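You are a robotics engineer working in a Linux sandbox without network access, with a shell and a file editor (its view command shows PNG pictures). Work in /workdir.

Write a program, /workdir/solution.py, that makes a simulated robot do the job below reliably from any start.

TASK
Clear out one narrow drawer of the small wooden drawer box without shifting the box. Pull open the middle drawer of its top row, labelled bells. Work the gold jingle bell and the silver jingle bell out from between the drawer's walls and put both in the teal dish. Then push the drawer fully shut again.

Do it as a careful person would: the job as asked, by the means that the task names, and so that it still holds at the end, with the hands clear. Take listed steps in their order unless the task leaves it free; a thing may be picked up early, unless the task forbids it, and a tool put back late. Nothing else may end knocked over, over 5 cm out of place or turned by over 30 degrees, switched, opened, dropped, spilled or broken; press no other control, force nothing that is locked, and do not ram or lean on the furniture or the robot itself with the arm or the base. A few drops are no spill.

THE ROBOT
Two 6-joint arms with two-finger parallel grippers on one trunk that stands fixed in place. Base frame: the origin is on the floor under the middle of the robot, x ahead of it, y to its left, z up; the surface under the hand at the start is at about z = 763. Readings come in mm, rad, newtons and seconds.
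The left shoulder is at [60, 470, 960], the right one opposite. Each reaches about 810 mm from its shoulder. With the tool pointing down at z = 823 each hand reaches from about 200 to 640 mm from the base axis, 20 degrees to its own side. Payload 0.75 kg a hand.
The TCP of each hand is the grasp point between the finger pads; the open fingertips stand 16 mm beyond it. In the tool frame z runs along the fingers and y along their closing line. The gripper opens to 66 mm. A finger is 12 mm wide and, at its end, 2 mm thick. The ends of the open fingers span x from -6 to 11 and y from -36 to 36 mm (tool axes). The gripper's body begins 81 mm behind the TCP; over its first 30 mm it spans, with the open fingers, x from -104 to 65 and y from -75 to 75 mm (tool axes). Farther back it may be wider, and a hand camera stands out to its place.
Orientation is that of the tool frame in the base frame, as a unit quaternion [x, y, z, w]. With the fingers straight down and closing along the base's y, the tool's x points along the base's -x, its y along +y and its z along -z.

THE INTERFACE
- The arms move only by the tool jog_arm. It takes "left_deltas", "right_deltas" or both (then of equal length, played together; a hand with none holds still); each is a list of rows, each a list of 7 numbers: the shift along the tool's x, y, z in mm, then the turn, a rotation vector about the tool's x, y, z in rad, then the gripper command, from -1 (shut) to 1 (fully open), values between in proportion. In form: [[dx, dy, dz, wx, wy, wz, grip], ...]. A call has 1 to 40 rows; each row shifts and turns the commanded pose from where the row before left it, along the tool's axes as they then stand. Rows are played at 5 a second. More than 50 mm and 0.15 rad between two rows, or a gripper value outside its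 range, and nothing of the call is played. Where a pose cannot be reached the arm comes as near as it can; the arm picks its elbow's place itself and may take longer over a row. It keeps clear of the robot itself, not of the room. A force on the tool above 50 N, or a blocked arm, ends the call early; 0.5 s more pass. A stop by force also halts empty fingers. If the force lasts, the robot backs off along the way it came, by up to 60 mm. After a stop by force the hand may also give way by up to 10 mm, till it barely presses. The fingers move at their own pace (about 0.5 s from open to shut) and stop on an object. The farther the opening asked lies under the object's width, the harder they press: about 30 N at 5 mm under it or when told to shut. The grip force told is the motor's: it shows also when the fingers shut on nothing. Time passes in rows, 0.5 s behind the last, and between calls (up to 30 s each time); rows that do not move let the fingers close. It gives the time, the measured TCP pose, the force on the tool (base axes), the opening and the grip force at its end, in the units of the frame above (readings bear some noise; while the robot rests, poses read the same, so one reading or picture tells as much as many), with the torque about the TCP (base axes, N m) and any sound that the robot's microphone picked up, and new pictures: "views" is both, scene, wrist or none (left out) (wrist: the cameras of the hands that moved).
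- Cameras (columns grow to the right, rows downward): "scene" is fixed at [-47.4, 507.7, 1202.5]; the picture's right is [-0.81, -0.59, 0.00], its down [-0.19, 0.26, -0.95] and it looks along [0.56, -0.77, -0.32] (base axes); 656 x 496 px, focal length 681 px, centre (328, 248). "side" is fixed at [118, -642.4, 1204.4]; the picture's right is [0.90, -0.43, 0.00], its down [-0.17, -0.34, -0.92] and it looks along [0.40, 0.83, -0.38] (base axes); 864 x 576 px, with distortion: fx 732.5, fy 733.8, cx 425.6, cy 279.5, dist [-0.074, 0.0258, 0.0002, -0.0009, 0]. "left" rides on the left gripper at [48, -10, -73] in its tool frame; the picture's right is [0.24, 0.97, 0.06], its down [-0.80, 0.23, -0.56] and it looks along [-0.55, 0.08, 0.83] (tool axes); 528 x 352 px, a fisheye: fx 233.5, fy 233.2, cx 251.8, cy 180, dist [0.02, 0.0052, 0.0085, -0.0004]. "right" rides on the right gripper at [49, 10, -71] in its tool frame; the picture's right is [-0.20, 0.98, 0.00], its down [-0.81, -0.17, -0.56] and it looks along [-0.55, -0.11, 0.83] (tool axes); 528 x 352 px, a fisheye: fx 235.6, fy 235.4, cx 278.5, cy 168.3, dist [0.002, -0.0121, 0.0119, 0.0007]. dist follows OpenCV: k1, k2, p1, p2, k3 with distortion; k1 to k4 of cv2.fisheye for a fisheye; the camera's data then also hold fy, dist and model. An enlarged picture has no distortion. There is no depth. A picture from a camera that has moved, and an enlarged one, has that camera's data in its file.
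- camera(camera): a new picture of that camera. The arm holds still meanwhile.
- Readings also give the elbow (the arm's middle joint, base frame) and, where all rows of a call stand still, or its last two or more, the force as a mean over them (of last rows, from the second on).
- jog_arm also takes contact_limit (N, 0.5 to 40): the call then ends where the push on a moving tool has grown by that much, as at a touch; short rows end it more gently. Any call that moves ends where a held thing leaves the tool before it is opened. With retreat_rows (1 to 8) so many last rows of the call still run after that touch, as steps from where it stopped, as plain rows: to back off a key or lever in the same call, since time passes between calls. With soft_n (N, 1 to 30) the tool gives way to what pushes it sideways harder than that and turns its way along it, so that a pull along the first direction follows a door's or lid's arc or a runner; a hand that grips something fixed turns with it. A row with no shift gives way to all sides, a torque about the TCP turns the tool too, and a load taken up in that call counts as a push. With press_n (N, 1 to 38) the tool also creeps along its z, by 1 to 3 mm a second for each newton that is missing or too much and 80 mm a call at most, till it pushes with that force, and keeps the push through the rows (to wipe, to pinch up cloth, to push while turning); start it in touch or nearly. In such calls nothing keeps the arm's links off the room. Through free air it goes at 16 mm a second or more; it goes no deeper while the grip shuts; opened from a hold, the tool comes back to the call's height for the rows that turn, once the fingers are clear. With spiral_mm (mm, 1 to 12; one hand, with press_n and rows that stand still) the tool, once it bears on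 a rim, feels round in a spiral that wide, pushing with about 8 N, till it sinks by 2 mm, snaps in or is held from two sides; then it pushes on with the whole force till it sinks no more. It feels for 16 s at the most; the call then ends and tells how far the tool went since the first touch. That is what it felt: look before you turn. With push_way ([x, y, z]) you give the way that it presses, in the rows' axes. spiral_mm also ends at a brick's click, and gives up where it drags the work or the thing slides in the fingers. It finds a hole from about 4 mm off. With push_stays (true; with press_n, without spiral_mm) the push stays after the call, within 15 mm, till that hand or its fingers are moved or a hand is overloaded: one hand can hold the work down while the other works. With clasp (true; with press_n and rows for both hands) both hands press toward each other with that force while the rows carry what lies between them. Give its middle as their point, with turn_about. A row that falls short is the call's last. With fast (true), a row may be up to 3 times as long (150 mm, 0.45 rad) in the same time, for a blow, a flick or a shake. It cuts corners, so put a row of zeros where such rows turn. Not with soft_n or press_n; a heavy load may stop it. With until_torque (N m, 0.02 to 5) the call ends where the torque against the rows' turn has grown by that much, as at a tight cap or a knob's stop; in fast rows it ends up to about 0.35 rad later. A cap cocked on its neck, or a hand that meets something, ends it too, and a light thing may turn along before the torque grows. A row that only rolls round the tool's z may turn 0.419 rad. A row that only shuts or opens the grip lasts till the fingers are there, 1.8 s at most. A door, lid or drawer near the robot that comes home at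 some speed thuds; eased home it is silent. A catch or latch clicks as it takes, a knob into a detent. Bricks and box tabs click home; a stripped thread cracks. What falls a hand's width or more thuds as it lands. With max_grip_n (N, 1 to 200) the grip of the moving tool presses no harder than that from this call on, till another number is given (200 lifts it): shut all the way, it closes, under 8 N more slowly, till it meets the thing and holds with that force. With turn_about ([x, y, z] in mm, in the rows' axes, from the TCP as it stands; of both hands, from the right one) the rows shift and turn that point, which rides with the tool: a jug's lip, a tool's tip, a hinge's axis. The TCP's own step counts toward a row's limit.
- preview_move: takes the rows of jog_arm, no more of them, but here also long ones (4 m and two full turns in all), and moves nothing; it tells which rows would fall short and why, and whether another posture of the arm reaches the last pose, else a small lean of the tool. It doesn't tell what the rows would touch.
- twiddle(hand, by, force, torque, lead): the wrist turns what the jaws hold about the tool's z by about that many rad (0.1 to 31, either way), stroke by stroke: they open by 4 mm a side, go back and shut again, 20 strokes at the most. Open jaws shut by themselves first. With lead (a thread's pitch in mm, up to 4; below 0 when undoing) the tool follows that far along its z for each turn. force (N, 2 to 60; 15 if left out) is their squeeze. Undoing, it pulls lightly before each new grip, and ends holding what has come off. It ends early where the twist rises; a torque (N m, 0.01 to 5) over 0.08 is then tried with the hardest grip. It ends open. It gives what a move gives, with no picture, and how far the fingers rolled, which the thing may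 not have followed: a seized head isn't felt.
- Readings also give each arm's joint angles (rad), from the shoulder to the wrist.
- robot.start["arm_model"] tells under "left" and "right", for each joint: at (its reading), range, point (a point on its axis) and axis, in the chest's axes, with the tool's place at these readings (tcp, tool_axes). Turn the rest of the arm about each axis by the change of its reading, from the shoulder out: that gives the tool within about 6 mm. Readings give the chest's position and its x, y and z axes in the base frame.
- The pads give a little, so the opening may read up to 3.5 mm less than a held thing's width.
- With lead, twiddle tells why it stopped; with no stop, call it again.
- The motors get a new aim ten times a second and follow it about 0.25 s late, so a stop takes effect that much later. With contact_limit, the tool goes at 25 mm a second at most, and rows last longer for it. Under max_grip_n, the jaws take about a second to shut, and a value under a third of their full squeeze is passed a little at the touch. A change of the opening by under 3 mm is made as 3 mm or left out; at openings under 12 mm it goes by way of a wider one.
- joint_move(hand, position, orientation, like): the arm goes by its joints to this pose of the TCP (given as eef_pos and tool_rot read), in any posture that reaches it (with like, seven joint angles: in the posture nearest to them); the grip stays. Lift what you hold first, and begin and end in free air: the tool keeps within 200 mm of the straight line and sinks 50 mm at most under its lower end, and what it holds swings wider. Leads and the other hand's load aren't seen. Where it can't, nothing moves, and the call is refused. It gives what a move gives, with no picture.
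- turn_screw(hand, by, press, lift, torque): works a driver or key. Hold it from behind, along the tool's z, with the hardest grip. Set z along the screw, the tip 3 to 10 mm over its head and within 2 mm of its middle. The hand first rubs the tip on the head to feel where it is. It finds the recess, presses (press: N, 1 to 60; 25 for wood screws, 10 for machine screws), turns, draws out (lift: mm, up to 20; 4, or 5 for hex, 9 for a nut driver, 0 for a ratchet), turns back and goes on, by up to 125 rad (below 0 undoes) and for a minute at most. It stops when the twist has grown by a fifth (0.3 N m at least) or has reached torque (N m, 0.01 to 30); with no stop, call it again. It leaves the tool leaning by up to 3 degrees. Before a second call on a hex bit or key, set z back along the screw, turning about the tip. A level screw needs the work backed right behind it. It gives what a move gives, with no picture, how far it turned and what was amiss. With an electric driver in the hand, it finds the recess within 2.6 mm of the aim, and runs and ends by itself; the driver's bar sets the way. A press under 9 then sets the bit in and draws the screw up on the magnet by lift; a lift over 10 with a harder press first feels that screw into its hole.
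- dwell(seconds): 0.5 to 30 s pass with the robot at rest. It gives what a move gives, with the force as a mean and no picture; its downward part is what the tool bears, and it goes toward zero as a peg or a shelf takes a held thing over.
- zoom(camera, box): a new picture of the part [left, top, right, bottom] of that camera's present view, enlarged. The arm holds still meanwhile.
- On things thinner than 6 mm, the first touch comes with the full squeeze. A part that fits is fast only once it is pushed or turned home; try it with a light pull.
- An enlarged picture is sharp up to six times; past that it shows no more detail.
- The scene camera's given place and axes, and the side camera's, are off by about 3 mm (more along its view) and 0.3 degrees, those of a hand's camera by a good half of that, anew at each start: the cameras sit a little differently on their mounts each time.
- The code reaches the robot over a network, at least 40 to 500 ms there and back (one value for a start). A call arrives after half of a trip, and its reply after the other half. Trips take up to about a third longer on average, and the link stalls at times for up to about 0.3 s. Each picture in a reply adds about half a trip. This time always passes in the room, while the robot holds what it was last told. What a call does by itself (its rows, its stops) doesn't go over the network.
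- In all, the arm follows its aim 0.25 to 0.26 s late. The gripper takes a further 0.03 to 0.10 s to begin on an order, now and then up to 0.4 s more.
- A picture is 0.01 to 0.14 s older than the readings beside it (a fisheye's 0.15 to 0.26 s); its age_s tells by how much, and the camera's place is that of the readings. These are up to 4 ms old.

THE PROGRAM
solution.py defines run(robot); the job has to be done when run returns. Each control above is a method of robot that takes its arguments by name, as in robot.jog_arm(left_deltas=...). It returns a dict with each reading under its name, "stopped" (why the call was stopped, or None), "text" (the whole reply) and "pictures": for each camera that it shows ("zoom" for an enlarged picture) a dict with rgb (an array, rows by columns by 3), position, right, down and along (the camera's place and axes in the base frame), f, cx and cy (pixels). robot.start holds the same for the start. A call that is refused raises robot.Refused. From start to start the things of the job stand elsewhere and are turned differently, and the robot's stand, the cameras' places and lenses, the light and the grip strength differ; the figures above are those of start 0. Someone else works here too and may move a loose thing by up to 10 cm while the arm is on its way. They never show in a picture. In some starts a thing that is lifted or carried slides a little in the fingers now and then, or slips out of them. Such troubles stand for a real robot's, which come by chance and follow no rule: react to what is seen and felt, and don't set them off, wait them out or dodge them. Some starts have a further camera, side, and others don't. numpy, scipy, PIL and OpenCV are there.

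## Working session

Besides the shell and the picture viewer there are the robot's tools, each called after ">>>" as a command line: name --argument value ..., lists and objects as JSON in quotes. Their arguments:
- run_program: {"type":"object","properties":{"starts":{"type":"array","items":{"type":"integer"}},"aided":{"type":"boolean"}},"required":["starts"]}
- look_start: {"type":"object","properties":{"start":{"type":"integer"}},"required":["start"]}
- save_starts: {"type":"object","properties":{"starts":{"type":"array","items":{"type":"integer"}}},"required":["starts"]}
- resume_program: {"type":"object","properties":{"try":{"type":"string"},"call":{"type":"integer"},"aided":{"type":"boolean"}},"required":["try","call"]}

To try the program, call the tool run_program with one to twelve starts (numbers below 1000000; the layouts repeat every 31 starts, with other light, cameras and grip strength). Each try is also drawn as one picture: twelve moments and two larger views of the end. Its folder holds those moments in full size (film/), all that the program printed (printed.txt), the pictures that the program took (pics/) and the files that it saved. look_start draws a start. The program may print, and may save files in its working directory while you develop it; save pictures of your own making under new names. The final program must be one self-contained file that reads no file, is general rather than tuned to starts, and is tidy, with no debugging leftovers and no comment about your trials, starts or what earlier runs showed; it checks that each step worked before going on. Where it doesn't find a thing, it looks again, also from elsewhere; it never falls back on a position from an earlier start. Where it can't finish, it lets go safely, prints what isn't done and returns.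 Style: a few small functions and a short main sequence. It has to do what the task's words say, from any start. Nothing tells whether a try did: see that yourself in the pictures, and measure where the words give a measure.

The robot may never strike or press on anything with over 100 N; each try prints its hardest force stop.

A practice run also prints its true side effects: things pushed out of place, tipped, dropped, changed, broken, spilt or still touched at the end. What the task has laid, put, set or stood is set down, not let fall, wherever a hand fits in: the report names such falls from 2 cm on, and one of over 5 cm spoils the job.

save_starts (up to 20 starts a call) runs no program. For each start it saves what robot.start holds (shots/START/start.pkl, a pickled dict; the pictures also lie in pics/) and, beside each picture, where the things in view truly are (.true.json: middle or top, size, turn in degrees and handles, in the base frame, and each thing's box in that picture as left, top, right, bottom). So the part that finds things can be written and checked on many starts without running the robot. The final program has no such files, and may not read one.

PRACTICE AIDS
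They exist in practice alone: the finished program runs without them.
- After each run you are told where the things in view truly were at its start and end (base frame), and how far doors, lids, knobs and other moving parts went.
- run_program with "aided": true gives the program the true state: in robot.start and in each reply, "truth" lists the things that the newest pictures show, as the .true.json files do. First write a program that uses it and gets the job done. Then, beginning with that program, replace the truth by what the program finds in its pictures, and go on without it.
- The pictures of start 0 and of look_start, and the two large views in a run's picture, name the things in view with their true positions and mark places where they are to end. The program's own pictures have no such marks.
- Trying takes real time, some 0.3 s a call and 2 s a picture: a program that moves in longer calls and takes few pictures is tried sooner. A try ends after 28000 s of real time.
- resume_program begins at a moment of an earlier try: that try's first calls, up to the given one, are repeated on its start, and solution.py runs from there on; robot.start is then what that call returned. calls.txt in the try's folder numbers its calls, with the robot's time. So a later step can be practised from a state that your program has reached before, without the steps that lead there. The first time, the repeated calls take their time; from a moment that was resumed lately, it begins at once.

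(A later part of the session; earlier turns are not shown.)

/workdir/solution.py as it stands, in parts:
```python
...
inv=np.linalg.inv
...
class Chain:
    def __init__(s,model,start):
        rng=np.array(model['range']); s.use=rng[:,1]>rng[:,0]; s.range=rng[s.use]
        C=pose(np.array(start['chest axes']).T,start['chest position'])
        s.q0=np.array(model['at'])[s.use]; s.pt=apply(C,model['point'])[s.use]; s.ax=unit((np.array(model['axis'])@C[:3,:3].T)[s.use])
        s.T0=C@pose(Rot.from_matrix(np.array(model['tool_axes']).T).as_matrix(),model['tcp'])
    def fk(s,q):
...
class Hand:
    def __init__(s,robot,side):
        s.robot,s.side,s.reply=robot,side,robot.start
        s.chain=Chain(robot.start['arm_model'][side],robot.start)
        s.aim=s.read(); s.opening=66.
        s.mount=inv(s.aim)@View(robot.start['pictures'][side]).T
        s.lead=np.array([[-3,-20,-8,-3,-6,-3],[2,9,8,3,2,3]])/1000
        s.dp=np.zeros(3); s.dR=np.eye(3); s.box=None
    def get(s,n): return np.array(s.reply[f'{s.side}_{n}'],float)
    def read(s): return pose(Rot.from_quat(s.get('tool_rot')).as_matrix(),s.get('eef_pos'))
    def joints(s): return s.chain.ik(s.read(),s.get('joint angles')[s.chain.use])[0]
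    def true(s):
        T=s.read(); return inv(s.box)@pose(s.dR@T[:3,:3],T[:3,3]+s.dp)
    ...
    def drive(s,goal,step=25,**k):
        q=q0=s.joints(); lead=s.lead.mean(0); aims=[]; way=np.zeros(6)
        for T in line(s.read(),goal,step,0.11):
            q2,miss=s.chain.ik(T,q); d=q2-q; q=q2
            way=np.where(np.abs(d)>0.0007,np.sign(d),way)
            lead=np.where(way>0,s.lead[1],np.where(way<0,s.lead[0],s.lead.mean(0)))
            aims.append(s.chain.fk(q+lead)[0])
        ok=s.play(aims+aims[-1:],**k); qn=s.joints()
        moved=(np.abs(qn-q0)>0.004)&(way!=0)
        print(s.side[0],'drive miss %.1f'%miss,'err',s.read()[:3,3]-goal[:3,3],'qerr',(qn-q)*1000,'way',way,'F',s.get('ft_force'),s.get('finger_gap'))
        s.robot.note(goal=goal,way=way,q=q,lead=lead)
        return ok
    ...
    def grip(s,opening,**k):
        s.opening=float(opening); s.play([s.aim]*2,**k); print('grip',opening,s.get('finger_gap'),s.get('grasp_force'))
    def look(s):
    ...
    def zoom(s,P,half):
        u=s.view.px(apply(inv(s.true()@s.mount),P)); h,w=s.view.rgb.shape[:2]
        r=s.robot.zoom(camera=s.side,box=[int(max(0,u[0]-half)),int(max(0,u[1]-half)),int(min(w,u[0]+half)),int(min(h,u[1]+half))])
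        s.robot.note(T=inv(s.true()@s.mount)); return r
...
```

```bash
cd /workdir; mkdir -p src; cat > src/a_geom.py <<'E'
"""Open the drawer labelled bells, put both jingle bells into the teal dish, shut the drawer.

One hand does the job. It first looks at the six drawer labels from several sides and so learns
where the box stands and by how much its own joint readings and camera place are off.

Places are in mm in the box frame unless said otherwise: the origin is where the knob meets the
front of the shut drawer, x points into the box, y to the left and z up.
"""
import itertools

import cv2
import numpy as np
from numpy.linalg import inv, norm
from scipy.ndimage import map_coordinates
from scipy.optimize import least_squares
from scipy.spatial.transform import Rotation

LABEL = np.array([50.3, 14.5])
PITCH = np.array([93.33, 61.0])
LABELS = np.array([[0, column * PITCH[0], 22 - row * PITCH[1]] for row in (0, 1) for column in (1, 0, -1)])
BELLS_LABEL = 1
TABLE_Z, BOX_TOP = -85.0, 43.0
NOMINAL_KNOB_HEIGHT = 763 - TABLE_Z
KNOB = np.array([-15.0, 0, 0])
OPEN_SLIDE = 91.0

FULL_GAP = 66.0
ARM_REACH, HAND_LENGTH = 594.0, 200.0


class Unfinished(Exception):
    """A step of the job could not be done."""


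# ---------------------------------------------------------------- geometry

def unit(v):
    return v / norm(v, axis=-1, keepdims=True)


def pose(rotation, position):
    matrix = np.eye(4)
    matrix[:3, :3], matrix[:3, 3] = rotation, position
    return matrix


def apply(frame, points):
    return np.asarray(points, float) @ frame[:3, :3].T + frame[:3, 3]


def shifted(frame, by):
    return pose(frame[:3, :3], frame[:3, 3] + by)


def nudge(step):
    """The pose that a shift and a rotation vector stand for."""
    return pose(Rotation.from_rotvec(step[3:6]).as_matrix(), step[:3])


def between(first, second):
    """The shift and rotation vector that lead from one pose to another, in the first one's axes."""
    change = inv(first) @ second
    return np.r_[change[:3, 3], Rotation.from_matrix(change[:3, :3]).as_rotvec()]


def turn(axes, *degrees):
    return Rotation.from_euler(axes, np.squeeze(degrees), degrees=True).as_matrix()


def attitude(pitch=0, lean=0, roll=0):
    """Tool axes: fingers down, then swung ahead by pitch, to the left by lean, and rolled."""
    return turn("XYZ", lean, 180 - pitch, roll)


class View:
    """A picture with its lens model. Points are in the camera's frame."""

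    def __init__(self, picture):
        self.rgb = picture["rgb"].astype(np.float32)
        self.focal = np.array([picture["f"], picture.get("fy", picture["f"])])
        self.centre = np.array([picture["cx"], picture["cy"]]) - 0.5
        axes = np.array([picture["right"], picture["down"], picture["along"]]).T
        self.told = pose(Rotation.from_matrix(axes).as_matrix(), picture["position"])
        k = picture.get("dist")
        if picture.get("model") == "fisheye":
            self.angles = a = np.linspace(0, 1.6, 1500)
            radii = a * (1 + k[0] * a**2 + k[1] * a**4 + k[2] * a**6 + k[3] * a**8)
        else:
            self.angles = np.linspace(0, 1.5, 1500)
            r = np.tan(self.angles)
            radii = r if k is None else r * (1 + k[0] * r**2 + k[1] * r**4 + k[4] * r**6)
        self.radii = np.maximum.accumulate(radii)

    def pixels(self, points):
        off_axis = np.hypot(points[..., 0], points[..., 1]) + 1e-9
        radius = np.interp(np.arctan2(off_axis, points[..., 2]), self.angles, self.radii)
        return points[..., :2] * (radius / off_axis)[..., None] * self.focal + self.centre

    def rays(self, pixels):
        flat = (np.asarray(pixels, float) - self.centre) / self.focal
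        radius = norm(flat, axis=-1, keepdims=True) + 1e-9
        angle = np.interp(radius, self.radii, self.angles)
        return np.concatenate([flat * np.sin(angle) / radius, np.cos(angle)], axis=-1)


E
cat > src/b_box.py <<'E'
# ---------------------------------------------------------------- seeing the box

def pale_patches(view):
    """Outlines, as rays, of convex patches that are less yellow than the wood round them."""
    rgb = cv2.GaussianBlur(view.rgb, (0, 0), 0.8)
    paleness = np.log((rgb[..., 2] + 8) / (rgb[..., 0] + 8))
    lit = cv2.morphologyEx(rgb[..., 2], cv2.MORPH_CLOSE, np.ones((3, 3))) > 40
    patches = []
    for level in np.arange(-0.7, 0.15, 0.05):
        mask = ((paleness > level) & lit).astype(np.uint8)
        for contour in cv2.findContours(mask, cv2.RETR_LIST, cv2.CHAIN_APPROX_SIMPLE)[0]:
            area = -cv2.contourArea(contour, oriented=True)
            if 25 < area < 30000 and area > 0.75 * cv2.contourArea(hull := cv2.convexHull(contour)[:, 0]):
                patches.append(view.rays(hull + 0.5 * unit(hull - hull.mean(0))))
    return patches


def label_sightings(patches, facing):
    """Middles of the patches that have a label's shape if the box has these axes; ranged by width."""
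    middles = []
    for rays in (patch @ facing for patch in patches):
        if rays[:, 0].min() > 0.15:
            m = cv2.moments((1000 * rays[:, 1:] / rays[:, :1]).astype(np.float32))
            width, height = np.sqrt(12 * np.array([m["mu20"], m["mu02"]]) / m["m00"])
            if 2.2 < width / height < 5 and m["mu11"] ** 2 < 0.36 * m["mu20"] * m["mu02"]:
                middles.append(np.array([1000, m["m10"] / m["m00"], m["m01"] / m["m00"]]) * LABEL[0] / width)
    return np.reshape(middles, (-1, 3))


def find_labels(view, facings):
    """The box's rough pose in the camera's frame, and which labels show; facings are axes to try."""
    patches, best = pale_patches(view), (1.5, None, np.zeros(6, bool), None)
    for facing in facings:
        seen = label_sightings(patches, facing)
        for middle, label in itertools.product(seen, LABELS):
            scale = middle[0] / seen[:, :1]
            misfit = norm((LABELS - label + middle)[:, None] - seen * scale, axis=2) + 60 * abs(np.log(scale.T))
            support = np.clip(1 - (misfit.min(1) / 30) ** 2, 0, 1)
            if support.sum() > best[0]:
                best = (support.sum(), pose(facing, facing @ (middle - label)), support > 0,
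                        unit(seen[misfit.argmin(1)]) @ facing.T)
    _, box, shown, rays = best
    if box is None:
        return None, shown

    def errors(step):
        off = unit(apply(box @ nudge(step), LABELS[shown])) - rays[shown]
        return np.r_[off.ravel() / 0.004, step / [100, 100, 100, 0.06, 0.06, 0.2]]

    return box @ nudge(least_squares(errors, np.zeros(6), loss="soft_l1").x), shown


def label_edges(middles):
    """Points on the outlines of labels, with the outline's direction and the outward one."""
    marks = [([0, y, side], [0, 1, 0], [0, 0, side]) for y in np.linspace(-0.88, 0.88, 10) for side in (1, -1)]
    marks += [([0, side, z], [0, 0, 1], [0, side, 0]) for z in np.linspace(-0.6, 0.6, 4) for side in (1, -1)]
    spots, along, outward = np.tile(np.array(marks, float), (len(middles), 1, 1)).transpose(1, 0, 2)
    return np.repeat(middles, len(marks), axis=0) + spots * np.r_[0, LABEL / 2], along, outward


def trace_edges(view, frame, edges, reach, channel=2):
    """Where the picture darkens outward within reach pixels of each edge: pixel, normal, found."""
    points, along, outward = edges
    at = view.pixels(apply(frame, points))
    tangent = unit(view.pixels(apply(frame, points + along)) - at + 1e-9)
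    normal = np.c_[-tangent[:, 1], tangent[:, 0]]
    normal *= np.sign(np.sum(normal * (view.pixels(apply(frame, points + outward)) - at), axis=1))[:, None]
    steps = np.arange(-reach - 1, reach + 1.01, 0.25)
    lines = at[:, None] + steps[:, None] * normal[:, None]
    profile = np.mean([map_coordinates(view.rgb[..., channel], (lines + side * tangent[:, None]).T[::-1],
                                       order=1, cval=np.nan).T for side in (-1, 0, 1)], axis=0)
    drop = np.nan_to_num(profile[:, :-8] - profile[:, 8:])
    index, top = drop.argmax(1), drop.max(1)
    found = (top > 8) & (top > 0.15 * profile[np.arange(len(at)), index]) & (index % (drop.shape[1] - 1) > 0)
    near = abs(np.arange(drop.shape[1]) - index[:, None]) <= 6
    weight = np.clip(drop - 0.7 * top[:, None], 0, None) * near + 1e-9
    return at + (weight @ steps[4:-4] / weight.sum(1))[:, None] * normal, normal, found


def fit_labels(view, box):
    """Fit the box's pose to the labels of the other drawers: edge points that agree, pose, covariance."""
    edges = label_edges(np.delete(LABELS, BELLS_LABEL, axis=0))
    for reach in (4, 2.5, 2):
        pixels, normal, found = trace_edges(view, box, edges, reach)

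        def errors(step):
            off = np.sum((view.pixels(apply(nudge(step) @ box, edges[0])) - pixels) * normal, axis=1)
            return np.r_[off[found] / 0.3, step / [30, 30, 30, 0.1, 0.1, 0.1]]

        fit = least_squares(errors, np.zeros(6), loss="soft_l1", x_scale=[1, 1, 1, 0.005, 0.005, 0.005])
        box = nudge(fit.x) @ box
    return np.sum(abs(fit.fun[:-6]) < 1.7), box, 4 * inv(fit.jac.T @ fit.jac)


def fingertip_shift(view, mount):
    """How many pixels the shut fingertips show from where this camera mount puts them, or None."""
    along = np.repeat([[0.2, 0.443, -1], [0.2, -0.443, -1]], 10, axis=0)
    points = np.repeat([[8.4, 0.5, 16], [8.4, -0.5, 16]], 10, axis=0) + along * np.tile(np.r_[3:33:10j], 2)[:, None]
    pixels, normal, found = trace_edges(view, inv(mount), (points, along, np.array([-1, 0, 0])), 16, channel=0)
    off = np.sum((pixels - view.pixels(apply(inv(mount), points))) * normal, axis=1)
    shift = least_squares(lambda s: (normal @ s - off) * found, np.zeros(2), loss="soft_l1", f_scale=0.3).x
    agree = found & (abs(normal @ shift - off) < 1.5)
    return shift if agree.reshape(2, -1).sum(1).min() >= 7 else None


E
cat > src/d_arm.py <<'E'
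# ---------------------------------------------------------------- the arm

class Chain:
    """The arm's kinematics in the base frame."""

    def __init__(self, start, side):
        model, chest = start["arm_model"][side], pose(np.array(start["chest axes"]).T, start["chest position"])
        self.moving = np.ptp(model["range"], axis=1) > 0
        self.limits = (np.array(model["range"])[self.moving] + [0.08, -0.08]).T
        self.home = np.array(model["at"])[self.moving]
        self.points = apply(chest, model["point"])[self.moving]
        self.axes = unit(np.array(model["axis"])[self.moving] @ chest[:3, :3].T)
        self.tool = chest @ pose(Rotation.from_matrix(np.array(model["tool_axes"]).T).as_matrix(), model["tcp"])
        self.shoulder = self.points[1]

    def links(self, joints):
        turns = Rotation.from_rotvec(self.axes * (joints - self.home)[:, None]).as_matrix()
        return list(itertools.accumulate((pose(r, p - r @ p) for r, p in zip(turns, self.points)), np.matmul))

    def forward(self, joints):
        return self.links(joints)[-1] @ self.tool

    def solve(self, goal, joints):
        """Joint angles for a tool pose, found from the given ones, and the remaining miss."""
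        for _ in range(60):
            links = self.links(joints)
            tool = links[-1] @ self.tool
            twist = Rotation.from_matrix(goal[:3, :3] @ tool[:3, :3].T).as_rotvec()
            miss = np.r_[goal[:3, 3] - tool[:3, 3], HAND_LENGTH * twist]
            if norm(miss) < 0.02:
                break
            axes = np.array([link[:3, :3] @ axis for link, axis in zip(links, self.axes)])
            levers = tool[:3, 3] - [apply(link, point) for link, point in zip(links, self.points)]
            effect = np.hstack([np.cross(axes, levers), HAND_LENGTH * axes])
            step = np.linalg.solve(effect @ effect.T + 25 * np.eye(6), effect @ miss)
            joints = np.clip(joints + step * min(1, 0.3 / abs(step).max()), *self.limits)
        return joints, norm(miss)

    def posture(self, goal):
        """Joint angles for a tool pose with the wrist bent downward, or None if it is out of reach."""
        if norm(apply(goal, [0, 0, -HAND_LENGTH]) - self.shoulder) < ARM_REACH + 6:
            for roll in (0, 2, -2):
                joints, miss = self.solve(goal, np.r_[self.home[:5], roll])
                if miss < 0.1 and joints[4] > 0.25 and abs(joints[3]) < 2:
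                    return joints
        return None


class Calibration:
    """A Kalman estimate of the box's place (4 numbers), the joints' zeros (6) and the camera's mount (6)."""

    def __init__(self, chain, told_mount, box):
        self.chain, self.told_mount = chain, told_mount
        self.state = np.r_[box[:3, 3], np.arctan2(box[1, 0], box[0, 0]), np.zeros(12)]
        self.cov = np.diag(np.r_[40, 40, 40, 0.2, 0.025, 0.01, 0.015, [0.05] * 3, 2.5, 2.5, 5, [0.003] * 3] ** 2)

    def parts(self, state=None):
        state = self.state if state is None else state
        return nudge(np.r_[state[:3], 0, 0, state[3]]), state[4:10], self.told_mount @ nudge(state[10:])

    def camera(self, joints, state=None):
        box, zeros, mount = self.parts(state)
        return inv(box) @ self.chain.forward(joints + zeros) @ mount

    def loosen_box(self, mm):
        self.cov[:4, :4] += np.diag([mm, mm, 0, mm / 150]) ** 2

    def weigh(self, errors):
        """The state and covariance after a measurement, and how surprising it was."""
        spread = np.linalg.cholesky(self.cov)
        fit = least_squares(lambda z: np.r_[z, errors(self.state + spread @ z)], np.zeros(16), method="lm")
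        return self.state + spread @ fit.x, spread @ inv(fit.jac.T @ fit.jac) @ spread.T, 2 * fit.cost

    def add_box(self, joints, seen, cov):
        """Take in the box's pose as the camera saw it, unless that contradicts what is known."""
        whiten = inv(np.linalg.cholesky(cov + np.diag([0.4] * 3 + [0.002] * 3) ** 2))
        state, cov, surprise = self.weigh(lambda s: whiten @ between(inv(seen), self.camera(joints, s)))
        if surprise < 40:
            self.state, self.cov = state, cov
        self.surprise = surprise  #DEV
        return surprise < 40

    def add_fingertips(self, view):
        def tip(state):
            return view.pixels(apply(inv(self.parts(state)[2]), [12, 0, -2]))

        shift = fingertip_shift(view, self.parts()[2])
        if shift is not None:
            seen = tip(self.state) + shift
            self.state, self.cov, _ = self.weigh(lambda s: (tip(s) - seen) / [0.7, 2.0])


class Hand:
    """One arm with its gripper and camera."""

    def __init__(self, robot, side):
        self.robot, self.side, self.reply = robot, side, robot.start
        self.chain = Chain(robot.start, side)
        self.aim, self.gap = self.told(), FULL_GAP
        self.view = View(robot.start["pictures"][side])
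        self.fit = Calibration(self.chain, inv(self.aim) @ self.view.told, np.eye(4))
        # Friction: how far (rad) each joint's command has to lead when it goes down or up. Adapted on the way.
        self.lead = np.array([[-3, -26, -7, -2, -6, -4], [2, 8, 8, 4, 0, 2]]) / 1000

    def reading(self, name):
        return np.array(self.reply[f"{self.side}_{name}"], float)

    def told(self):
        return pose(Rotation.from_quat(self.reading("tool_rot")).as_matrix(), self.reading("eef_pos"))

    def joints(self):
        return self.chain.solve(self.told(), self.reading("joint angles")[self.chain.moving])[0]

    def camera(self):
        return self.fit.camera(self.joints())

    def mount(self):
        return self.fit.parts()[2]

    def tool(self):
        return self.camera() @ inv(self.mount())

    def reaches(self, goal):
        return self.chain.posture(self.fit.parts()[0] @ goal) is not None

    def play(self, aims, **options):
        """Command these poses (base frame, as the motors read them) in turn. False after a stop."""
        rows = []
        for aim in aims:
            change = between(self.aim, aim)
            count = int(max(norm(change[:3]) / 48, norm(change[3:]) / 0.145)) + 1
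            for following in [self.aim @ nudge(change * (i + 1) / count) for i in range(count)]:
                rows.append([*between(self.aim, following).tolist(), 2 * self.gap / FULL_GAP - 1])
                self.aim = following
        for first in range(0, len(rows), 40):
            self.reply = self.robot.jog_arm(**{f"{self.side}_deltas": rows[first:first + 40]}, **options)
            if self.reply["stopped"]:
                print('STOP', self.reply["stopped"])  #DEV
                self.aim = self.told()
                return False
        return True

    def move(self, goal, step=25.0):
        """Take the TCP straight to a pose, by step mm a row, leading each joint by its friction."""
        box, zeros, _ = self.fit.parts()
        goal, first = box @ goal, self.joints() + zeros
        last, origin = self.chain.posture(goal), self.chain.forward(first)[:3, 3]
        if last is None:
            raise Unfinished(f"the {self.side} hand does not reach far enough")
        count = int(max(norm(goal[:3, 3] - origin) / step, abs(last - first).max() / 0.12)) + 1
        joints, lead, way, aims = first, self.lead.mean(0), np.zeros(6), []
        for share in np.arange(1, count + 1) / count:
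            blend = first + share * (last - first)
            target = pose(self.chain.forward(blend)[:3, :3], origin + share * (goal[:3, 3] - origin))
            following = self.chain.solve(target, blend)[0]
            way = np.where(abs(following - joints) * count > 0.0015, np.sign(following - joints), way)
            joints, lead = following, np.select([way < 0, way > 0], self.lead, lead)
            aims.append(self.chain.forward(joints - zeros + lead))
        arrived = self.play(aims + aims[-1:])
        reached = self.joints() + zeros
        learnt = 0.4 * np.clip(last - reached, -0.006, 0.006) * (way * (reached - first) > 0.005) * arrived
        self.lead += learnt * [way < 0, way > 0]
        print('  move', (inv(box) @ goal)[:3, 3], 'err', (self.tool() - inv(box) @ goal)[:3, 3], 'F', self.reading('ft_force'), 'gap', self.reading('finger_gap'), 't', self.reply['t'])  #DEV
        self.robot.note(goal=inv(box) @ goal, tool=self.tool(), way=way, q=last, lead=lead, reached=reached, first=first, step=step)  #DEV
        return arrived

    def settle(self, goal, step=25.0, within=(1.0, 1.0, 1.5)):
        """Move, then correct until the TCP is as near as asked along each axis."""
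        for _ in range(4):
            if not self.move(goal, step):
                return False
            if np.all(abs(self.tool()[:3, 3] - goal[:3, 3]) < within):
                break
        return True

    def grip(self, gap, **options):
        self.gap = float(gap)
        self.play([self.aim] * 2, **options)
        print('  grip', gap, self.reading('finger_gap'), self.reading('grasp_force'))  #DEV
        return self.reading("finger_gap")

    def picture(self):
        self.view = View(self.robot.camera(camera=self.side)["pictures"][self.side])
        self.robot.note(cam=self.camera(), tool=self.tool(), gap=self.reading('finger_gap'))  #DEV
        return self.view

    def close_up(self, points):
        """An enlarged picture that takes in these points."""
        pixels = self.view.pixels(apply(inv(self.camera()), points))
        size = np.array(self.view.rgb.shape[1::-1])
        low = np.clip(pixels.min(0), 0, size - 40)
        high = np.clip(pixels.max(0), low + 40, size)
        reply = self.robot.zoom(camera=self.side, box=[int(v) for v in (*low, *high)])
        self.robot.note(cam=self.camera(), tool=self.tool(), gap=self.reading('finger_gap'))  #DEV
        return View(reply["pictures"]["zoom"])

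    def sight_box(self):
        """Take a picture and refine the calibration by the labels in it. True if they were seen."""
        view, expected = self.picture(), inv(self.camera())
        guesses = [expected]
        found, shown = find_labels(view, [expected[:3, :3]])
        if shown.sum() >= 5:
            guesses.append(found)
        elif found is not None:
            slip = np.round(between(found, expected)[1:3] / PITCH) * PITCH
            guesses.append(found @ pose(np.eye(3), [0, *slip]))
        agreeing, box, cov = max((fit_labels(view, guess) for guess in guesses), key=lambda fit: fit[0])
        before = self.tool()  #DEV
        taken = agreeing >= 40 and self.fit.add_box(self.joints(), box, cov)
        if agreeing >= 70 and not taken:
            self.fit.loosen_box(50)
            taken = self.fit.add_box(self.joints(), box, cov)
        if self.reading("finger_gap") < 0.5:
            self.fit.add_fingertips(view)
        print('  sight', agreeing, taken, 'chi %.0f' % getattr(self.fit, 'surprise', 0), 'jump', (self.tool() - before)[:3, 3], 'box', self.fit.state[:3], 'zeros', self.fit.state[4:10] * 1000, 'mount', self.fit.state[10:13])  #DEV
        self.robot.note(cam=self.camera(), tool=self.tool(), seen=box, agreeing=agreeing)  #DEV
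        return taken

    def viewing(self, eye, target, roll=0):
        """The tool pose that has the camera at eye and shows the target beside the fingertips."""
        way = unit(np.subtract(target, eye))
        lean, pitch = np.degrees([np.arcsin(way[1]), np.arctan2(way[0], -way[2])])
        axes = turn("YXYZY", -pitch, lean, 180, roll, 10)
        return pose(axes, eye - axes @ self.mount()[:3, 3])


E
cat > dev/wrap.py <<'E'


import pickle, contextlib, traceback
np.set_printoptions(suppress=True,precision=1,linewidth=250)
class Log:
    def __init__(s, robot):
        s.r=robot; s.log=[('start',{},robot.start)]; s.start=robot.start; s.Refused=robot.Refused
    def __getattr__(s,n):
        def f(**k):
            out=getattr(s.r,n)(**k); s.log.append((n,k,out))
            for key in out:
                if 'sound' in key or 'hear' in key: print('SOUND',key,out[key])
            return out
        return f
    def note(s,**k): s.log[-1][1].update(k)
def truth(r): return {x['name']:x for x in r.get('truth',[])}
def true_box(r):
    t=truth(r); a=t['bells drawer']['axis']
    R=Rotation.from_euler('z',np.arctan2(-a[1],-a[0])).as_matrix()
    return pose(R,np.array(t['bells drawer']['handles'][0])+R@[15+t['bells drawer']['now'],0,0])
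def rep(robot):
    r=robot.log[-1][2]
    if 'truth' not in r: return
    B=inv(true_box(robot.start))
    print('   TRUTH #%d'%(len(robot.log)-1),*[f"{x['name'][:9]} {apply(B,x['centre'])} {x.get('now',x.get('tilt'))}" for x in r['truth'] if 'bell' in x['name'] or 'box' in x['name'] or 'dish' in x['name']])
def run(robot):
    robot=Log(robot)
    with open('out.txt','w') as f, contextlib.redirect_stdout(f):
        try: main(robot)
        except Exception: traceback.print_exc(file=f)
    pickle.dump(robot.log,open('log.pkl','wb'))
E
cat > dev/m1.py <<'E'
def main(robot):
    B=true_box(robot.start)
    side='left' if B[1,3]>0 else 'right'; sg=1 if side=='left' else -1
    h=Hand(robot,side); o=Hand(robot,'right' if side=='left' else 'left')
    o.move(pose(attitude(),[280,-sg*420,1050]))
    h.fit=Calibration(h.chain,h.fit.told_mount,B@nudge([10,-10,5,0,0,.05]))
    h.gap=0
    for eye,roll in (([-220,0,130],0),([-170,-70,130],40),([-140,0,180],0),([-170,70,130],-40),([-210,60,70],25),([-210,-50,70],-30),([-190,0,70],0)):
        G=h.viewing(eye,[0,0,-8],roll)
        if h.reaches(G): h.move(G); h.sight_box()
        else: print('unreachable',eye)
    R=attitude(50); G=pose(R,KNOB-R@[3,0,8]); h.gap=36
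    h.move(shifted(G,[-45,0,15])); h.sight_box()
    h.settle(shifted(G,[-15,0,3]),8); h.sight_box()
    h.settle(G,4,(1.5,0.5,1.5)); h.sight_box(); rep(robot)
    h.grip(0); rep(robot)
    for x in (12,50,91):
        h.move(shifted(G,[-x,0,0]),2.5); rep(robot)
    h.picture(); rep(robot)
    h.grip(40)
    h.move(shifted(G,[-115,0,20]),8)
    h.gap=66
    h.move(shifted(G,[-115,0,100])); h.sight_box()
    floor=[[x,y,z] for x in (-90,0) for y in (-42,42) for z in (-15,10)]
    for eye,tg,roll in (([-130,0,170],[-50,0,0],0),([-85,0,170],[-40,0,-10],0),([-85,0,140],[-45,0,-10],0),([-55,0,140],[-45,0,-10],0),([-50,sg*30,140],[-45,0,-10],-sg*70)):
        G=h.viewing(eye,tg,roll)
        if h.reaches(G): h.move(G); h.sight_box(); h.close_up(floor); rep(robot)
        else: print('unreachable',eye)
E
cat src/a_geom.py src/b_box.py src/d_arm.py dev/wrap.py dev/m1.py > solution.py
python3 - <<'E'
import sys; sys.path.insert(0,'/workdir')
from solution import *
import json,glob
class S: pass
print(attitude(20,10,30).round(2))
for s in range(31):
    rb=S(); rb.start=pickle.load(open(f'shots/{s}/start.pkl','rb'))
    B=true_box({'truth':[x for f in glob.glob(f'shots/{s}/pics/*.true.json') for x in json.load(open(f))['things']]})
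    out=[]
    for side,sg in (('left',1),('right',-1)):
        h=Hand(rb,side); h.fit=Calibration(h.chain,h.fit.told_mount,B)
        a=[h.reaches(h.viewing(eye,[0,0,-8],roll)) for eye,roll in (([-220,0,130],0),([-170,-70,130],40),([-140,0,180],0),([-170,70,130],-40),([-210,60,70],25),([-210,-50,70],-30),([-190,0,70],0))]
        R=attitude(50); G=pose(R,KNOB-R@[3,0,8]); b=[h.reaches(shifted(G,[x,0,0])) for x in (10,-115)]
        c=[h.reaches(h.viewing(*v)) for v in (([-130,0,170],[-50,0,0],0),([-85,0,170],[-40,0,-10],0),([-85,0,140],[-45,0,-10],0),([-55,0,140],[-45,0,-10],0),([-50,sg*30,140],[-45,0,-10],-sg*70),([-50,sg*30,140],[-45,0,-10],sg*70),([-50,0,140],[-45,0,-10],180))]
        out.append(' '.join(''.join('.#'[int(x)] for x in l) for l in (a,b,c)))
    print(s,B[:2,3],out)
print(h.viewing([-55,0,140],[-45,0,-10],0))
E
```

```text
[[-0.8  0.5  0.3]
 [ 0.5  0.8  0.2]
 [-0.2  0.3 -0.9]]Traceback (most recent call last):
  File "<stdin>", line 12, in <module>
  File "/workdir/solution.py", line 433, in viewing
    axes = turn("YXYZY", -pitch, lean, 180, roll, 10)
  File "/workdir/solution.py", line 67, in turn
    return Rotation.from_euler(axes, np.squeeze(degrees), degrees=True).as_matrix()
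           ~~~~~~~~~~~~~~~~~~~^^^^^^^^^^^^^^^^^^^^^^^^^^^^^^^^^^^^^^^^^
  File "scipy/spatial/transform/_rotation.pyx", line 1413, in scipy.spatial.transform._rotation.Rotation.from_euler
ValueError: Expected axis specification to be a non-empty string of upto 3 characters, got YXYZY
```

```bash
cd /workdir; python3 - <<'E'
s=open('src/a_geom.py').read()
s=s.replace('''def turn(axes, *degrees):
    return Rotation.from_euler(axes, np.squeeze(degrees), degrees=True).as_matrix()
''','''def turn(axes, *degrees):
    return Rotation.from_euler(axes, degrees, degrees=True).as_matrix()
''')
open('src/a_geom.py','w').write(s)
s=open('src/d_arm.py').read()
s=s.replace('turn("YXYZY", -pitch, lean, 180, roll, 10)','turn("YX", -pitch, lean) @ turn("YZY", 180, roll, 10)')
open('src/d_arm.py','w').write(s)
E
cat src/a_geom.py src/b_box.py src/d_arm.py dev/wrap.py dev/m1.py > solution.py
cat > t7.py <<'E'
import sys; sys.path.insert(0,'/workdir')
from solution import *
import json,glob
class S: pass
for s in range(31):
    rb=S(); rb.start=pickle.load(open(f'shots/{s}/start.pkl','rb'))
    B=true_box({'truth':[x for f in glob.glob(f'shots/{s}/pics/*.true.json') for x in json.load(open(f))['things']]})
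    out=[]
    for side,sg in (('left',1),('right',-1)):
        h=Hand(rb,side); h.fit=Calibration(h.chain,h.fit.told_mount,B)
        a=[h.reaches(h.viewing(eye,[0,0,-8],roll)) for eye,roll in (([-220,0,130],0),([-170,-70,130],40),([-140,0,180],0),([-170,70,130],-40),([-210,60,70],25),([-210,-50,70],-30),([-190,0,70],0))]
        R=attitude(50); G=pose(R,KNOB-R@[3,0,8]); b=[h.reaches(shifted(G,[x,0,0])) for x in (10,-115)]
        c=[h.reaches(h.viewing(*v)) for v in (([-130,0,170],[-50,0,0],0),([-85,0,170],[-40,0,-10],0),([-85,0,140],[-45,0,-10],0),([-55,0,140],[-45,0,-10],0),([-50,sg*30,140],[-45,0,-10],-sg*70),([-50,sg*30,140],[-45,0,-10],sg*70),([-50,0,140],[-45,0,-10],180))]
        out.append(' '.join(''.join('.#'[int(x)] for x in l) for l in (a,b,c)))
    print(s,B[:2,3],out)
E
python3 t7.py
```

```text
0 [533.   25.4] ['#.##### ## #...#.#', '##..### ## ....#..']
1 [545.  139.9] ['###.### ## ###.###', '.#...#. .. .......']
2 [485.   44.2] ['#.##### ## ###.#.#', '###.### ## ....#..']
3 [513.   -8.6] ['#.##### ## ....#..', '###.### ## #...#.#']
4 [540.  -27.7] ['#..#### ## ....#..', '###.### ## #...#.#']
5 [480.9 -79.7] ['#..#### .# ....#..', '###.### ## #######']
6 [466.9 -64.3] ['#..#### ## ....#..', '###.### ## #######']
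7 [530.   26.6] ['#.#.### ## #...#.#', '##..### ## ....#..']
8 [456.  -51.2] ['#.##### ## #...#..', '###.### ## #######']
9 [453.   33.9] ['#.##### ## #######', '###.### ## #...#.#']
10 [453.9 -58.3] ['#.##### ## ....#..', '###.### ## #######']
11 [570. -61.] ['#..#### .# .......', '#.#.### ## #...#.#']
12 [542.    8.6] ['#.##### ## ....#..', '###.### ## ....#..']
13 [492.   26.2] ['#.##### ## #...#.#', '###.### ## #...#..']
14 [474.  25.] ['#.##### ## ###.#.#', '###.### ## #...#.#']
15 [499.   21.1] ['#.##### ## #...#.#', '###.### ## ....#..']
16 [492.    1.3] ['#.##### ## #...#.#', '###.### ## #...#.#']
17 [491.9 786.7] ['#.##### ## #######', '....... .. .......']
18 [524.   62.1] ['#.#.### ## #...#.#', '##..### .# ....#..']
19 [506.   68.6] ['#.#.### ## ###.#.#', '##..### .# ....#..']
20 [429.  72.] ['####### ## #######', '###.### ## ....#..']
21 [564.   45.1] ['#.#.### ## #...#.#', '##...## .# .......']
22 [486.   25.7] ['#.##### ## #.#.#.#', '###.### ## ....#..']
23 [538.   71.7] ['#.#.### ## #...#.#', '##...## .# .......']
24 [484.9 -39.7] ['#.##### ## ....#..', '###.### ## ###.#.#']
25 [545.  -8.] ['#..#### ## ....#..', '#.#.### ## ....#..']
26 [575.  -14.7] ['#..#### ## .......', '##..### ## ....#..']
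27 [466.   42.3] ['#.##### ## ###.#.#', '###.### ## ....#..']
28 [441.   47.9] ['####### ## #######', '###.### ## ....#..']
29 [579.9  80.3] ['###.### ## #...#.#', '.#...#. .. .......']
30 [533.   -1.1] ['#.##### ## ....#..', '###.### ## ....#..']
```

```bash
cd /workdir; python3 - <<'E'
s=open('dev/m1.py').read()
s=s.replace("(([-220,0,130],0),([-170,-70,130],40),([-140,0,180],0),([-170,70,130],-40),([-210,60,70],25),([-210,-50,70],-30),([-190,0,70],0))",
"(([-220,0,130],0),([-180,-sg*60,130],-sg*30),([-140,sg*20,180],-sg*50),([-170,sg*80,130],-sg*20),([-210,sg*60,70],sg*30),([-200,0,70],0))")
s=s.replace("(([-130,0,170],[-50,0,0],0),([-85,0,170],[-40,0,-10],0),([-85,0,140],[-45,0,-10],0),([-55,0,140],[-45,0,-10],0),([-50,sg*30,140],[-45,0,-10],-sg*70))",
"(([-190,sg*10,170],[-50,0,0],0),([-130,sg*10,170],[-40,0,0],-sg*30),([-85,sg*20,150],[-40,0,-10],-sg*60),([-50,sg*30,140],[-45,0,-10],-sg*90),([-50,0,140],[-45,0,-10],-sg*130))")
open('dev/m1.py','w').write(s)
E
cat src/a_geom.py src/b_box.py src/d_arm.py dev/wrap.py dev/m1.py > solution.py
```

```text
(no output)
```

>>> run_program --starts '[26,20,17,5]' --aided true

```text
start 26: the program ran to its end; ended at 70 s after 40 calls; force stops 0; side effects: none; picture: runs/007_start26/film.png
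truly, at the start (base frame, mm): bells drawer middle [634.0, -18.0, 846.0], slid to 0.0 (shut 0.0, open 95.0); sorting dish middle [464.0, -176.0, 775.0], turned 116.0 degrees; small drawer box middle [644.0, -18.0, 825.0], turned -93.0 degrees; buttons drawer middle [639.0, 75.0, 846.0], slid to 0.0 (shut 0.0, open 95.0); enamel dot backing film middle [615.0, 200.0, 762.0], turned -120.0 degrees; twine drawer middle [629.0, -111.0, 846.0], slid to 0.0 (shut 0.0, open 95.0); foam drawer middle [639.0, 75.0, 785.0], slid to 0.0 (shut 0.0, open 95.0); blue pulpboard tag middle [606.0, 284.0, 762.0], turned -118.0 degrees; gems drawer middle [634.0, -18.0, 785.0], slid to 0.0 (shut 0.0, open 95.0); spare drawer middle [629.0, -111.0, 785.0], slid to 0.0 (shut 0.0, open 95.0); cream pulpboard tag middle [669.0, 360.0, 762.0], turned -38.0 degrees; cocoa card middle [629.0, -471.0, 769.0], turned -91.0 degrees; ink pad lid middle [724.0, -320.0, 774.0], turned -76.0 degrees
truly, at the end (base frame, mm): bells drawer middle [547.0, -14.0, 846.0], slid to 86.6 (shut 0.0, open 95.0); jingle bell middle [526.0, 16.0, 840.0], turned 125.0 degrees; sorting dish middle [464.0, -176.0, 775.0], turned 116.0 degrees; jingle bell middle [549.0, -18.0, 840.0], turned -121.0 degrees; small drawer box middle [643.0, -19.0, 825.0], turned -93.0 degrees; twine drawer middle [629.0, -112.0, 846.0], slid to 0.0 (shut 0.0, open 95.0); spare drawer middle [629.0, -112.0, 785.0], slid to 0.0 (shut 0.0, open 95.0); gems drawer middle [633.0, -18.0, 785.0], slid to 0.0 (shut 0.0, open 95.0); buttons drawer middle [638.0, 75.0, 846.0], slid to 0.0 (shut 0.0, open 95.0); foam drawer middle [638.0, 75.0, 785.0], slid to 0.0 (shut 0.0, open 95.0); enamel dot backing film middle [615.0, 200.0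, 762.0], turned -120.0 degrees; stamp press lid middle [824.0, -39.0, 773.0], turned to -1.2 degrees (shut 0.0, open 186.0); hinged stamp press middle [830.0, -39.0, 770.0], turned -91.0 degrees; ink pad lid middle [724.0, -320.0, 774.0], turned -76.0 degrees; blue pulpboard tag middle [606.0, 284.0, 762.0], turned -118.0 degrees; press crank middle [856.0, 125.0, 894.0], turned to 0.0 degrees (shut 0.0, open 1080.0)
truly, parts that move: bells drawer slides from 0 (shut) to 95 (open) mm: 0 at the start, 0 to 86.6 on the way, 86.6 at the end; buttons drawer slides from 0 (shut) to 95 (open) mm: 0 at the start, 0 to 0 on the way, 0 at the end; twine drawer slides from 0 (shut) to 95 (open) mm: 0 at the start, 0 to 0 on the way, 0 at the end; foam drawer slides from 0 (shut) to 95 (open) mm: 0 at the start, 0 to 0 on the way, 0 at the end; gems drawer slides from 0 (shut) to 95 (open) mm: 0 at the start, 0 to 0 on the way, 0 at the end; spare drawer slides from 0 (shut) to 95 (open) mm: 0 at the start, 0 to 0 on the way, 0 at the end; stamp press lid turns from 0 (shut) to 186 (open) degrees: -1.2 at the start, -1.2 to -1.2 on the way, -1.2 at the end; press crank turns from 0 (shut) to 1080 (open) degrees: 0 at the start, 0 to 0 on the way, 0 at the end

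start 20: the program ran to its end; ended at 70 s after 45 calls; force stops 0; side effects: none; picture: runs/007_start20/film.png
truly, at the start (base frame, mm): bells drawer middle [487.0, 76.0, 837.0], slid to 0.0 (shut 0.0, open 95.0); sorting dish middle [351.0, -62.0, 766.0], turned -73.0 degrees; small drawer box middle [497.0, 76.0, 816.0], turned -86.0 degrees; twine drawer middle [493.0, -17.0, 837.0], slid to 0.0 (shut 0.0, open 95.0); buttons drawer middle [481.0, 169.0, 837.0], slid to 0.0 (shut 0.0, open 95.0); spare drawer middle [493.0, -17.0, 776.0], slid to 0.0 (shut 0.0, open 95.0); foam drawer middle [481.0, 169.0, 776.0], slid to 0.0 (shut 0.0, open 95.0); gems drawer middle [487.0, 76.0, 776.0], slid to 0.0 (shut 0.0, open 95.0); ink pad lid middle [640.0, -208.0, 765.0], turned -70.0 degrees; large enamel dot middle [471.0, 303.0, 755.0], turned -46.0 degrees; cocoa card middle [562.0, -368.0, 760.0], turned -85.0 degrees; enamel dot backing film middle [507.0, 298.0, 753.0], turned -46.0 degrees; blue pulpboard tag middle [429.0, 380.0, 753.0], turned -129.0 degrees; glass craft mat middle [635.0, -375.0, 756.0], turned -87.0 degrees; ink pad middle [693.0, -325.0, 767.0], turned -84.0 degrees; cream pulpboard tag middle [417.0, 467.0, 753.0], turned -134.0 degrees
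truly, at the end (base frame, mm): bells drawer middle [398.0, 70.0, 837.0], slid to 89.1 (shut 0.0, open 95.0); jingle bell middle [386.0, 91.0, 833.0], turned 93.0 degrees; sorting dish middle [351.0, -62.0, 766.0], turned -73.0 degrees; jingle bell middle [402.0, 55.0, 833.0], turned 116.0 degrees; small drawer box middle [497.0, 76.0, 816.0], turned -86.0 degrees; buttons drawer middle [481.0, 169.0, 837.0], slid to 0.0 (shut 0.0, open 95.0); gems drawer middle [487.0, 76.0, 776.0], slid to 0.0 (shut 0.0, open 95.0); twine drawer middle [493.0, -17.0, 837.0], slid to 0.0 (shut 0.0, open 95.0); foam drawer middle [481.0, 169.0, 776.0], slid to 0.0 (shut 0.0, open 95.0); spare drawer middle [493.0, -17.0, 776.0], slid to 0.0 (shut 0.0, open 95.0); large enamel dot middle [471.0, 303.0, 755.0], turned -46.0 degrees; enamel dot backing film middle [507.0, 298.0, 753.0], turned -46.0 degrees; cocoa card middle [562.0, -368.0, 760.0], turned -85.0 degrees; cream pulpboard tag middle [417.0, 467.0, 753.0], turned -134.0 degrees; stamp press lid middle [742.0, 65.0, 764.0], turned to -1.2 degrees (shut 0.0, open 186.0); clear stamp block middle [579.0, -514.0, 766.0], turned -86.0 degrees
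truly, parts that move: bells drawer slides from 0 (shut) to 95 (open) mm: 0 at the start, 0 to 89.1 on the way, 89.1 at the end; twine drawer slides from 0 (shut) to 95 (open) mm: 0 at the start, 0 to 0 on the way, 0 at the end; buttons drawer slides from 0 (shut) to 95 (open) mm: 0 at the start, 0 to 0 on the way, 0 at the end; spare drawer slides from 0 (shut) to 95 (open) mm: 0 at the start, 0 to 0 on the way, 0 at the end; foam drawer slides from 0 (shut) to 95 (open) mm: 0 at the start, 0 to 0 on the way, 0 at the end; gems drawer slides from 0 (shut) to 95 (open) mm: 0 at the start, 0 to 0 on the way, 0 at the end; stamp press lid turns from 0 (shut) to 186 (open) degrees: -1.2 at the start, -1.2 to -1.2 on the way, -1.2 at the end; pull tab slides from 0 (shut) to 12 (open) mm: 0 at the start, 0 to 0 on the way, 0 at the end

start 17: the program ran to its end; ended at 63 s after 44 calls; force stops 0; side effects: organiser was pushed out of place; picture: runs/007_start17/film.png
truly, at the start (base frame, mm): bells drawer middle [550.0, 793.0, 844.0], slid to 0.0 (shut 0.0, open 95.0); sorting dish middle [407.0, 597.0, 772.0], turned 1.0 degrees; small drawer box middle [560.0, 795.0, 824.0], turned -84.0 degrees; front of the card base middle [420.0, -192.0, 760.0], turned to -0.0 degrees (shut 0.0, open 178.0); folded red card base middle [420.0, -192.0, 760.0], turned -84.0 degrees; blank pulpboard tag middle [599.0, -31.0, 760.0], turned -80.0 degrees; cocoa card middle [619.0, 346.0, 768.0], turned -82.0 degrees; twine drawer middle [560.0, 701.0, 844.0], slid to 0.0 (shut 0.0, open 95.0); kraft pulpboard tag middle [636.0, -97.0, 760.0], turned -98.0 degrees; tag with a heart outline middle [614.0, -170.0, 760.0], turned -82.0 degrees; spare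 drawer middle [560.0, 701.0, 783.0], slid to 0.0 (shut 0.0, open 95.0); ink pad lid middle [688.0, 510.0, 772.0], turned -67.0 degrees; clear stamp block middle [644.0, 201.0, 773.0], turned -83.0 degrees; glass craft mat middle [693.0, 343.0, 763.0], turned -84.0 degrees; tag with embossing powder middle [633.0, -247.0, 760.0], turned -95.0 degrees; ink pad middle [747.0, 396.0, 774.0], turned -80.0 degrees
truly, at the end (base frame, mm): bells drawer middle [463.0, 781.0, 844.0], slid to 1.1 (shut 0.0, open 95.0); jingle bell middle [429.0, 791.0, 839.0], turned -79.0 degrees; sorting dish middle [401.0, 592.0, 772.0], turned 6.0 degrees; small drawer box middle [473.0, 782.0, 824.0], turned -84.0 degrees; buttons drawer middle [453.0, 874.0, 844.0], slid to 0.0 (shut 0.0, open 95.0); gems drawer middle [464.0, 781.0, 783.0], slid to 0.0 (shut 0.0, open 95.0); twine drawer middle [474.0, 688.0, 844.0], slid to 0.0 (shut 0.0, open 95.0); foam drawer middle [453.0, 874.0, 783.0], slid to 0.0 (shut 0.0, open 95.0); spare drawer middle [474.0, 688.0, 783.0], slid to 0.0 (shut 0.0, open 95.0); enamel dot backing film middle [448.0, 991.0, 760.0], turned -33.0 degrees; front of the card base middle [420.0, -192.0, 760.0], turned to -0.0 degrees (shut 0.0, open 178.0); folded red card base middle [420.0, -192.0, 760.0], turned -84.0 degrees; blue pulpboard tag middle [531.0, 1092.0, 760.0], turned -104.0 degrees; cream pulpboard tag middle [435.0, 1166.0, 760.0], turned -51.0 degrees
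truly, parts that move: bells drawer slides from 0 (shut) to 95 (open) mm: 0 at the start, 0 to 1.1 on the way, 1.1 at the end; front of the card base turns from 0 (shut) to 178 (open) degrees: -0 at the start, -0 to -0 on the way, -0 at the end; twine drawer slides from 0 (shut) to 95 (open) mm: 0 at the start, 0 to 0 on the way, 0 at the end; spare drawer slides from 0 (shut) to 95 (open) mm: 0 at the start, 0 to 0 on the way, 0 at the end; gems drawer slides from 0 (shut) to 95 (open) mm: 0 at the start, 0 to 0 on the way, 0 at the end; buttons drawer slides from 0 (shut) to 95 (open) mm: 0 at the start, 0 to 0 on the way, 0 at the end; foam drawer slides from 0 (shut) to 95 (open) mm: 0 at the start, 0 to 0 on the way, 0 at the end; stamp press lid turns from 0 (shut) to 186 (open) degrees: -1.2 at the start, -1.2 to -1.2 on the way, -1.2 at the end

start 5: the program ran to its end; ended at 50 s after 42 calls; force stops 0; side effects: none; picture: runs/007_start5/film.png
truly, at the start (base frame, mm): bells drawer middle [539.0, -86.0, 836.0], slid to 0.0 (shut 0.0, open 95.0); sorting dish middle [354.0, -251.0, 764.0], turned 12.0 degrees; small drawer box middle [549.0, -87.0, 816.0], turned -96.0 degrees; twine spool middle [508.0, -159.0, 838.0], turned -96.0 degrees; twine drawer middle [529.0, -179.0, 836.0], slid to 0.0 (shut 0.0, open 95.0); buttons drawer middle [549.0, 7.0, 836.0], slid to 0.0 (shut 0.0, open 95.0); spare drawer middle [529.0, -179.0, 775.0], slid to 0.0 (shut 0.0, open 95.0); enamel dot backing film middle [483.0, 147.0, 752.0], turned -105.0 degrees; large enamel dot middle [469.0, 180.0, 754.0], turned -105.0 degrees; large enamel dot middle [480.0, 177.0, 754.0], turned -105.0 degrees; large enamel dot middle [491.0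, 174.0, 754.0], turned -105.0 degrees; large enamel dot middle [502.0, 171.0, 754.0], turned -105.0 degrees; foam drawer middle [549.0, 7.0, 775.0], slid to 0.0 (shut 0.0, open 95.0); gems drawer middle [539.0, -86.0, 775.0], slid to 0.0 (shut 0.0, open 95.0); blue pulpboard tag middle [510.0, 231.0, 752.0], turned -94.0 degrees; ink pad lid middle [613.0, -392.0, 764.0], turned -80.0 degrees
truly, at the end (base frame, mm): bells drawer middle [450.0, -76.0, 836.0], slid to 89.5 (shut 0.0, open 95.0); jingle bell middle [428.0, -52.0, 831.0], turned 65.0 degrees; sorting dish middle [354.0, -251.0, 764.0], turned 12.0 degrees; jingle bell middle [451.0, -104.0, 831.0], turned 39.0 degrees; small drawer box middle [549.0, -87.0, 816.0], turned -96.0 degrees; twine spool middle [508.0, -159.0, 838.0], turned -96.0 degrees; twine drawer middle [529.0, -179.0, 836.0], slid to 0.0 (shut 0.0, open 95.0); spare drawer middle [529.0, -179.0, 775.0], slid to 0.0 (shut 0.0, open 95.0); gems drawer middle [539.0, -86.0, 775.0], slid to 0.0 (shut 0.0, open 95.0); buttons drawer middle [549.0, 7.0, 836.0], slid to 0.0 (shut 0.0, open 95.0); foam drawer middle [549.0, 7.0, 775.0], slid to 0.0 (shut 0.0, open 95.0); small enamel dot middle [477.0, 120.0, 754.0], turned -105.0 degrees; small enamel dot middle [488.0, 117.0, 754.0], turned -105.0 degrees; small enamel dot middle [466.0, 123.0, 754.0], turned -105.0 degrees; small enamel dot middle [455.0, 125.0, 754.0], turned -105.0 degrees; small enamel dot middle [479.0, 128.0, 754.0], turned -105.0 degrees
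truly, parts that move: bells drawer slides from 0 (shut) to 95 (open) mm: 0 at the start, 0 to 89.5 on the way, 89.5 at the end; twine drawer slides from 0 (shut) to 95 (open) mm: 0 at the start, 0 to 0 on the way, 0 at the end; buttons drawer slides from 0 (shut) to 95 (open) mm: 0 at the start, 0 to 0 on the way, 0 at the end; spare drawer slides from 0 (shut) to 95 (open) mm: 0 at the start, 0 to 0 on the way, 0 at the end; foam drawer slides from 0 (shut) to 95 (open) mm: 0 at the start, 0 to 0 on the way, 0 at the end; gems drawer slides from 0 (shut) to 95 (open) mm: 0 at the start, 0 to 0 on the way, 0 at the end; stamp press lid turns from 0 (shut) to 186 (open) degrees: -1.2 at the start, -1.2 to -1.2 on the way, -1.2 at the end; press crank turns from 0 (shut) to 1080 (open) degrees: 0 at the start, 0 to 0 on the way, 0 at the end
```

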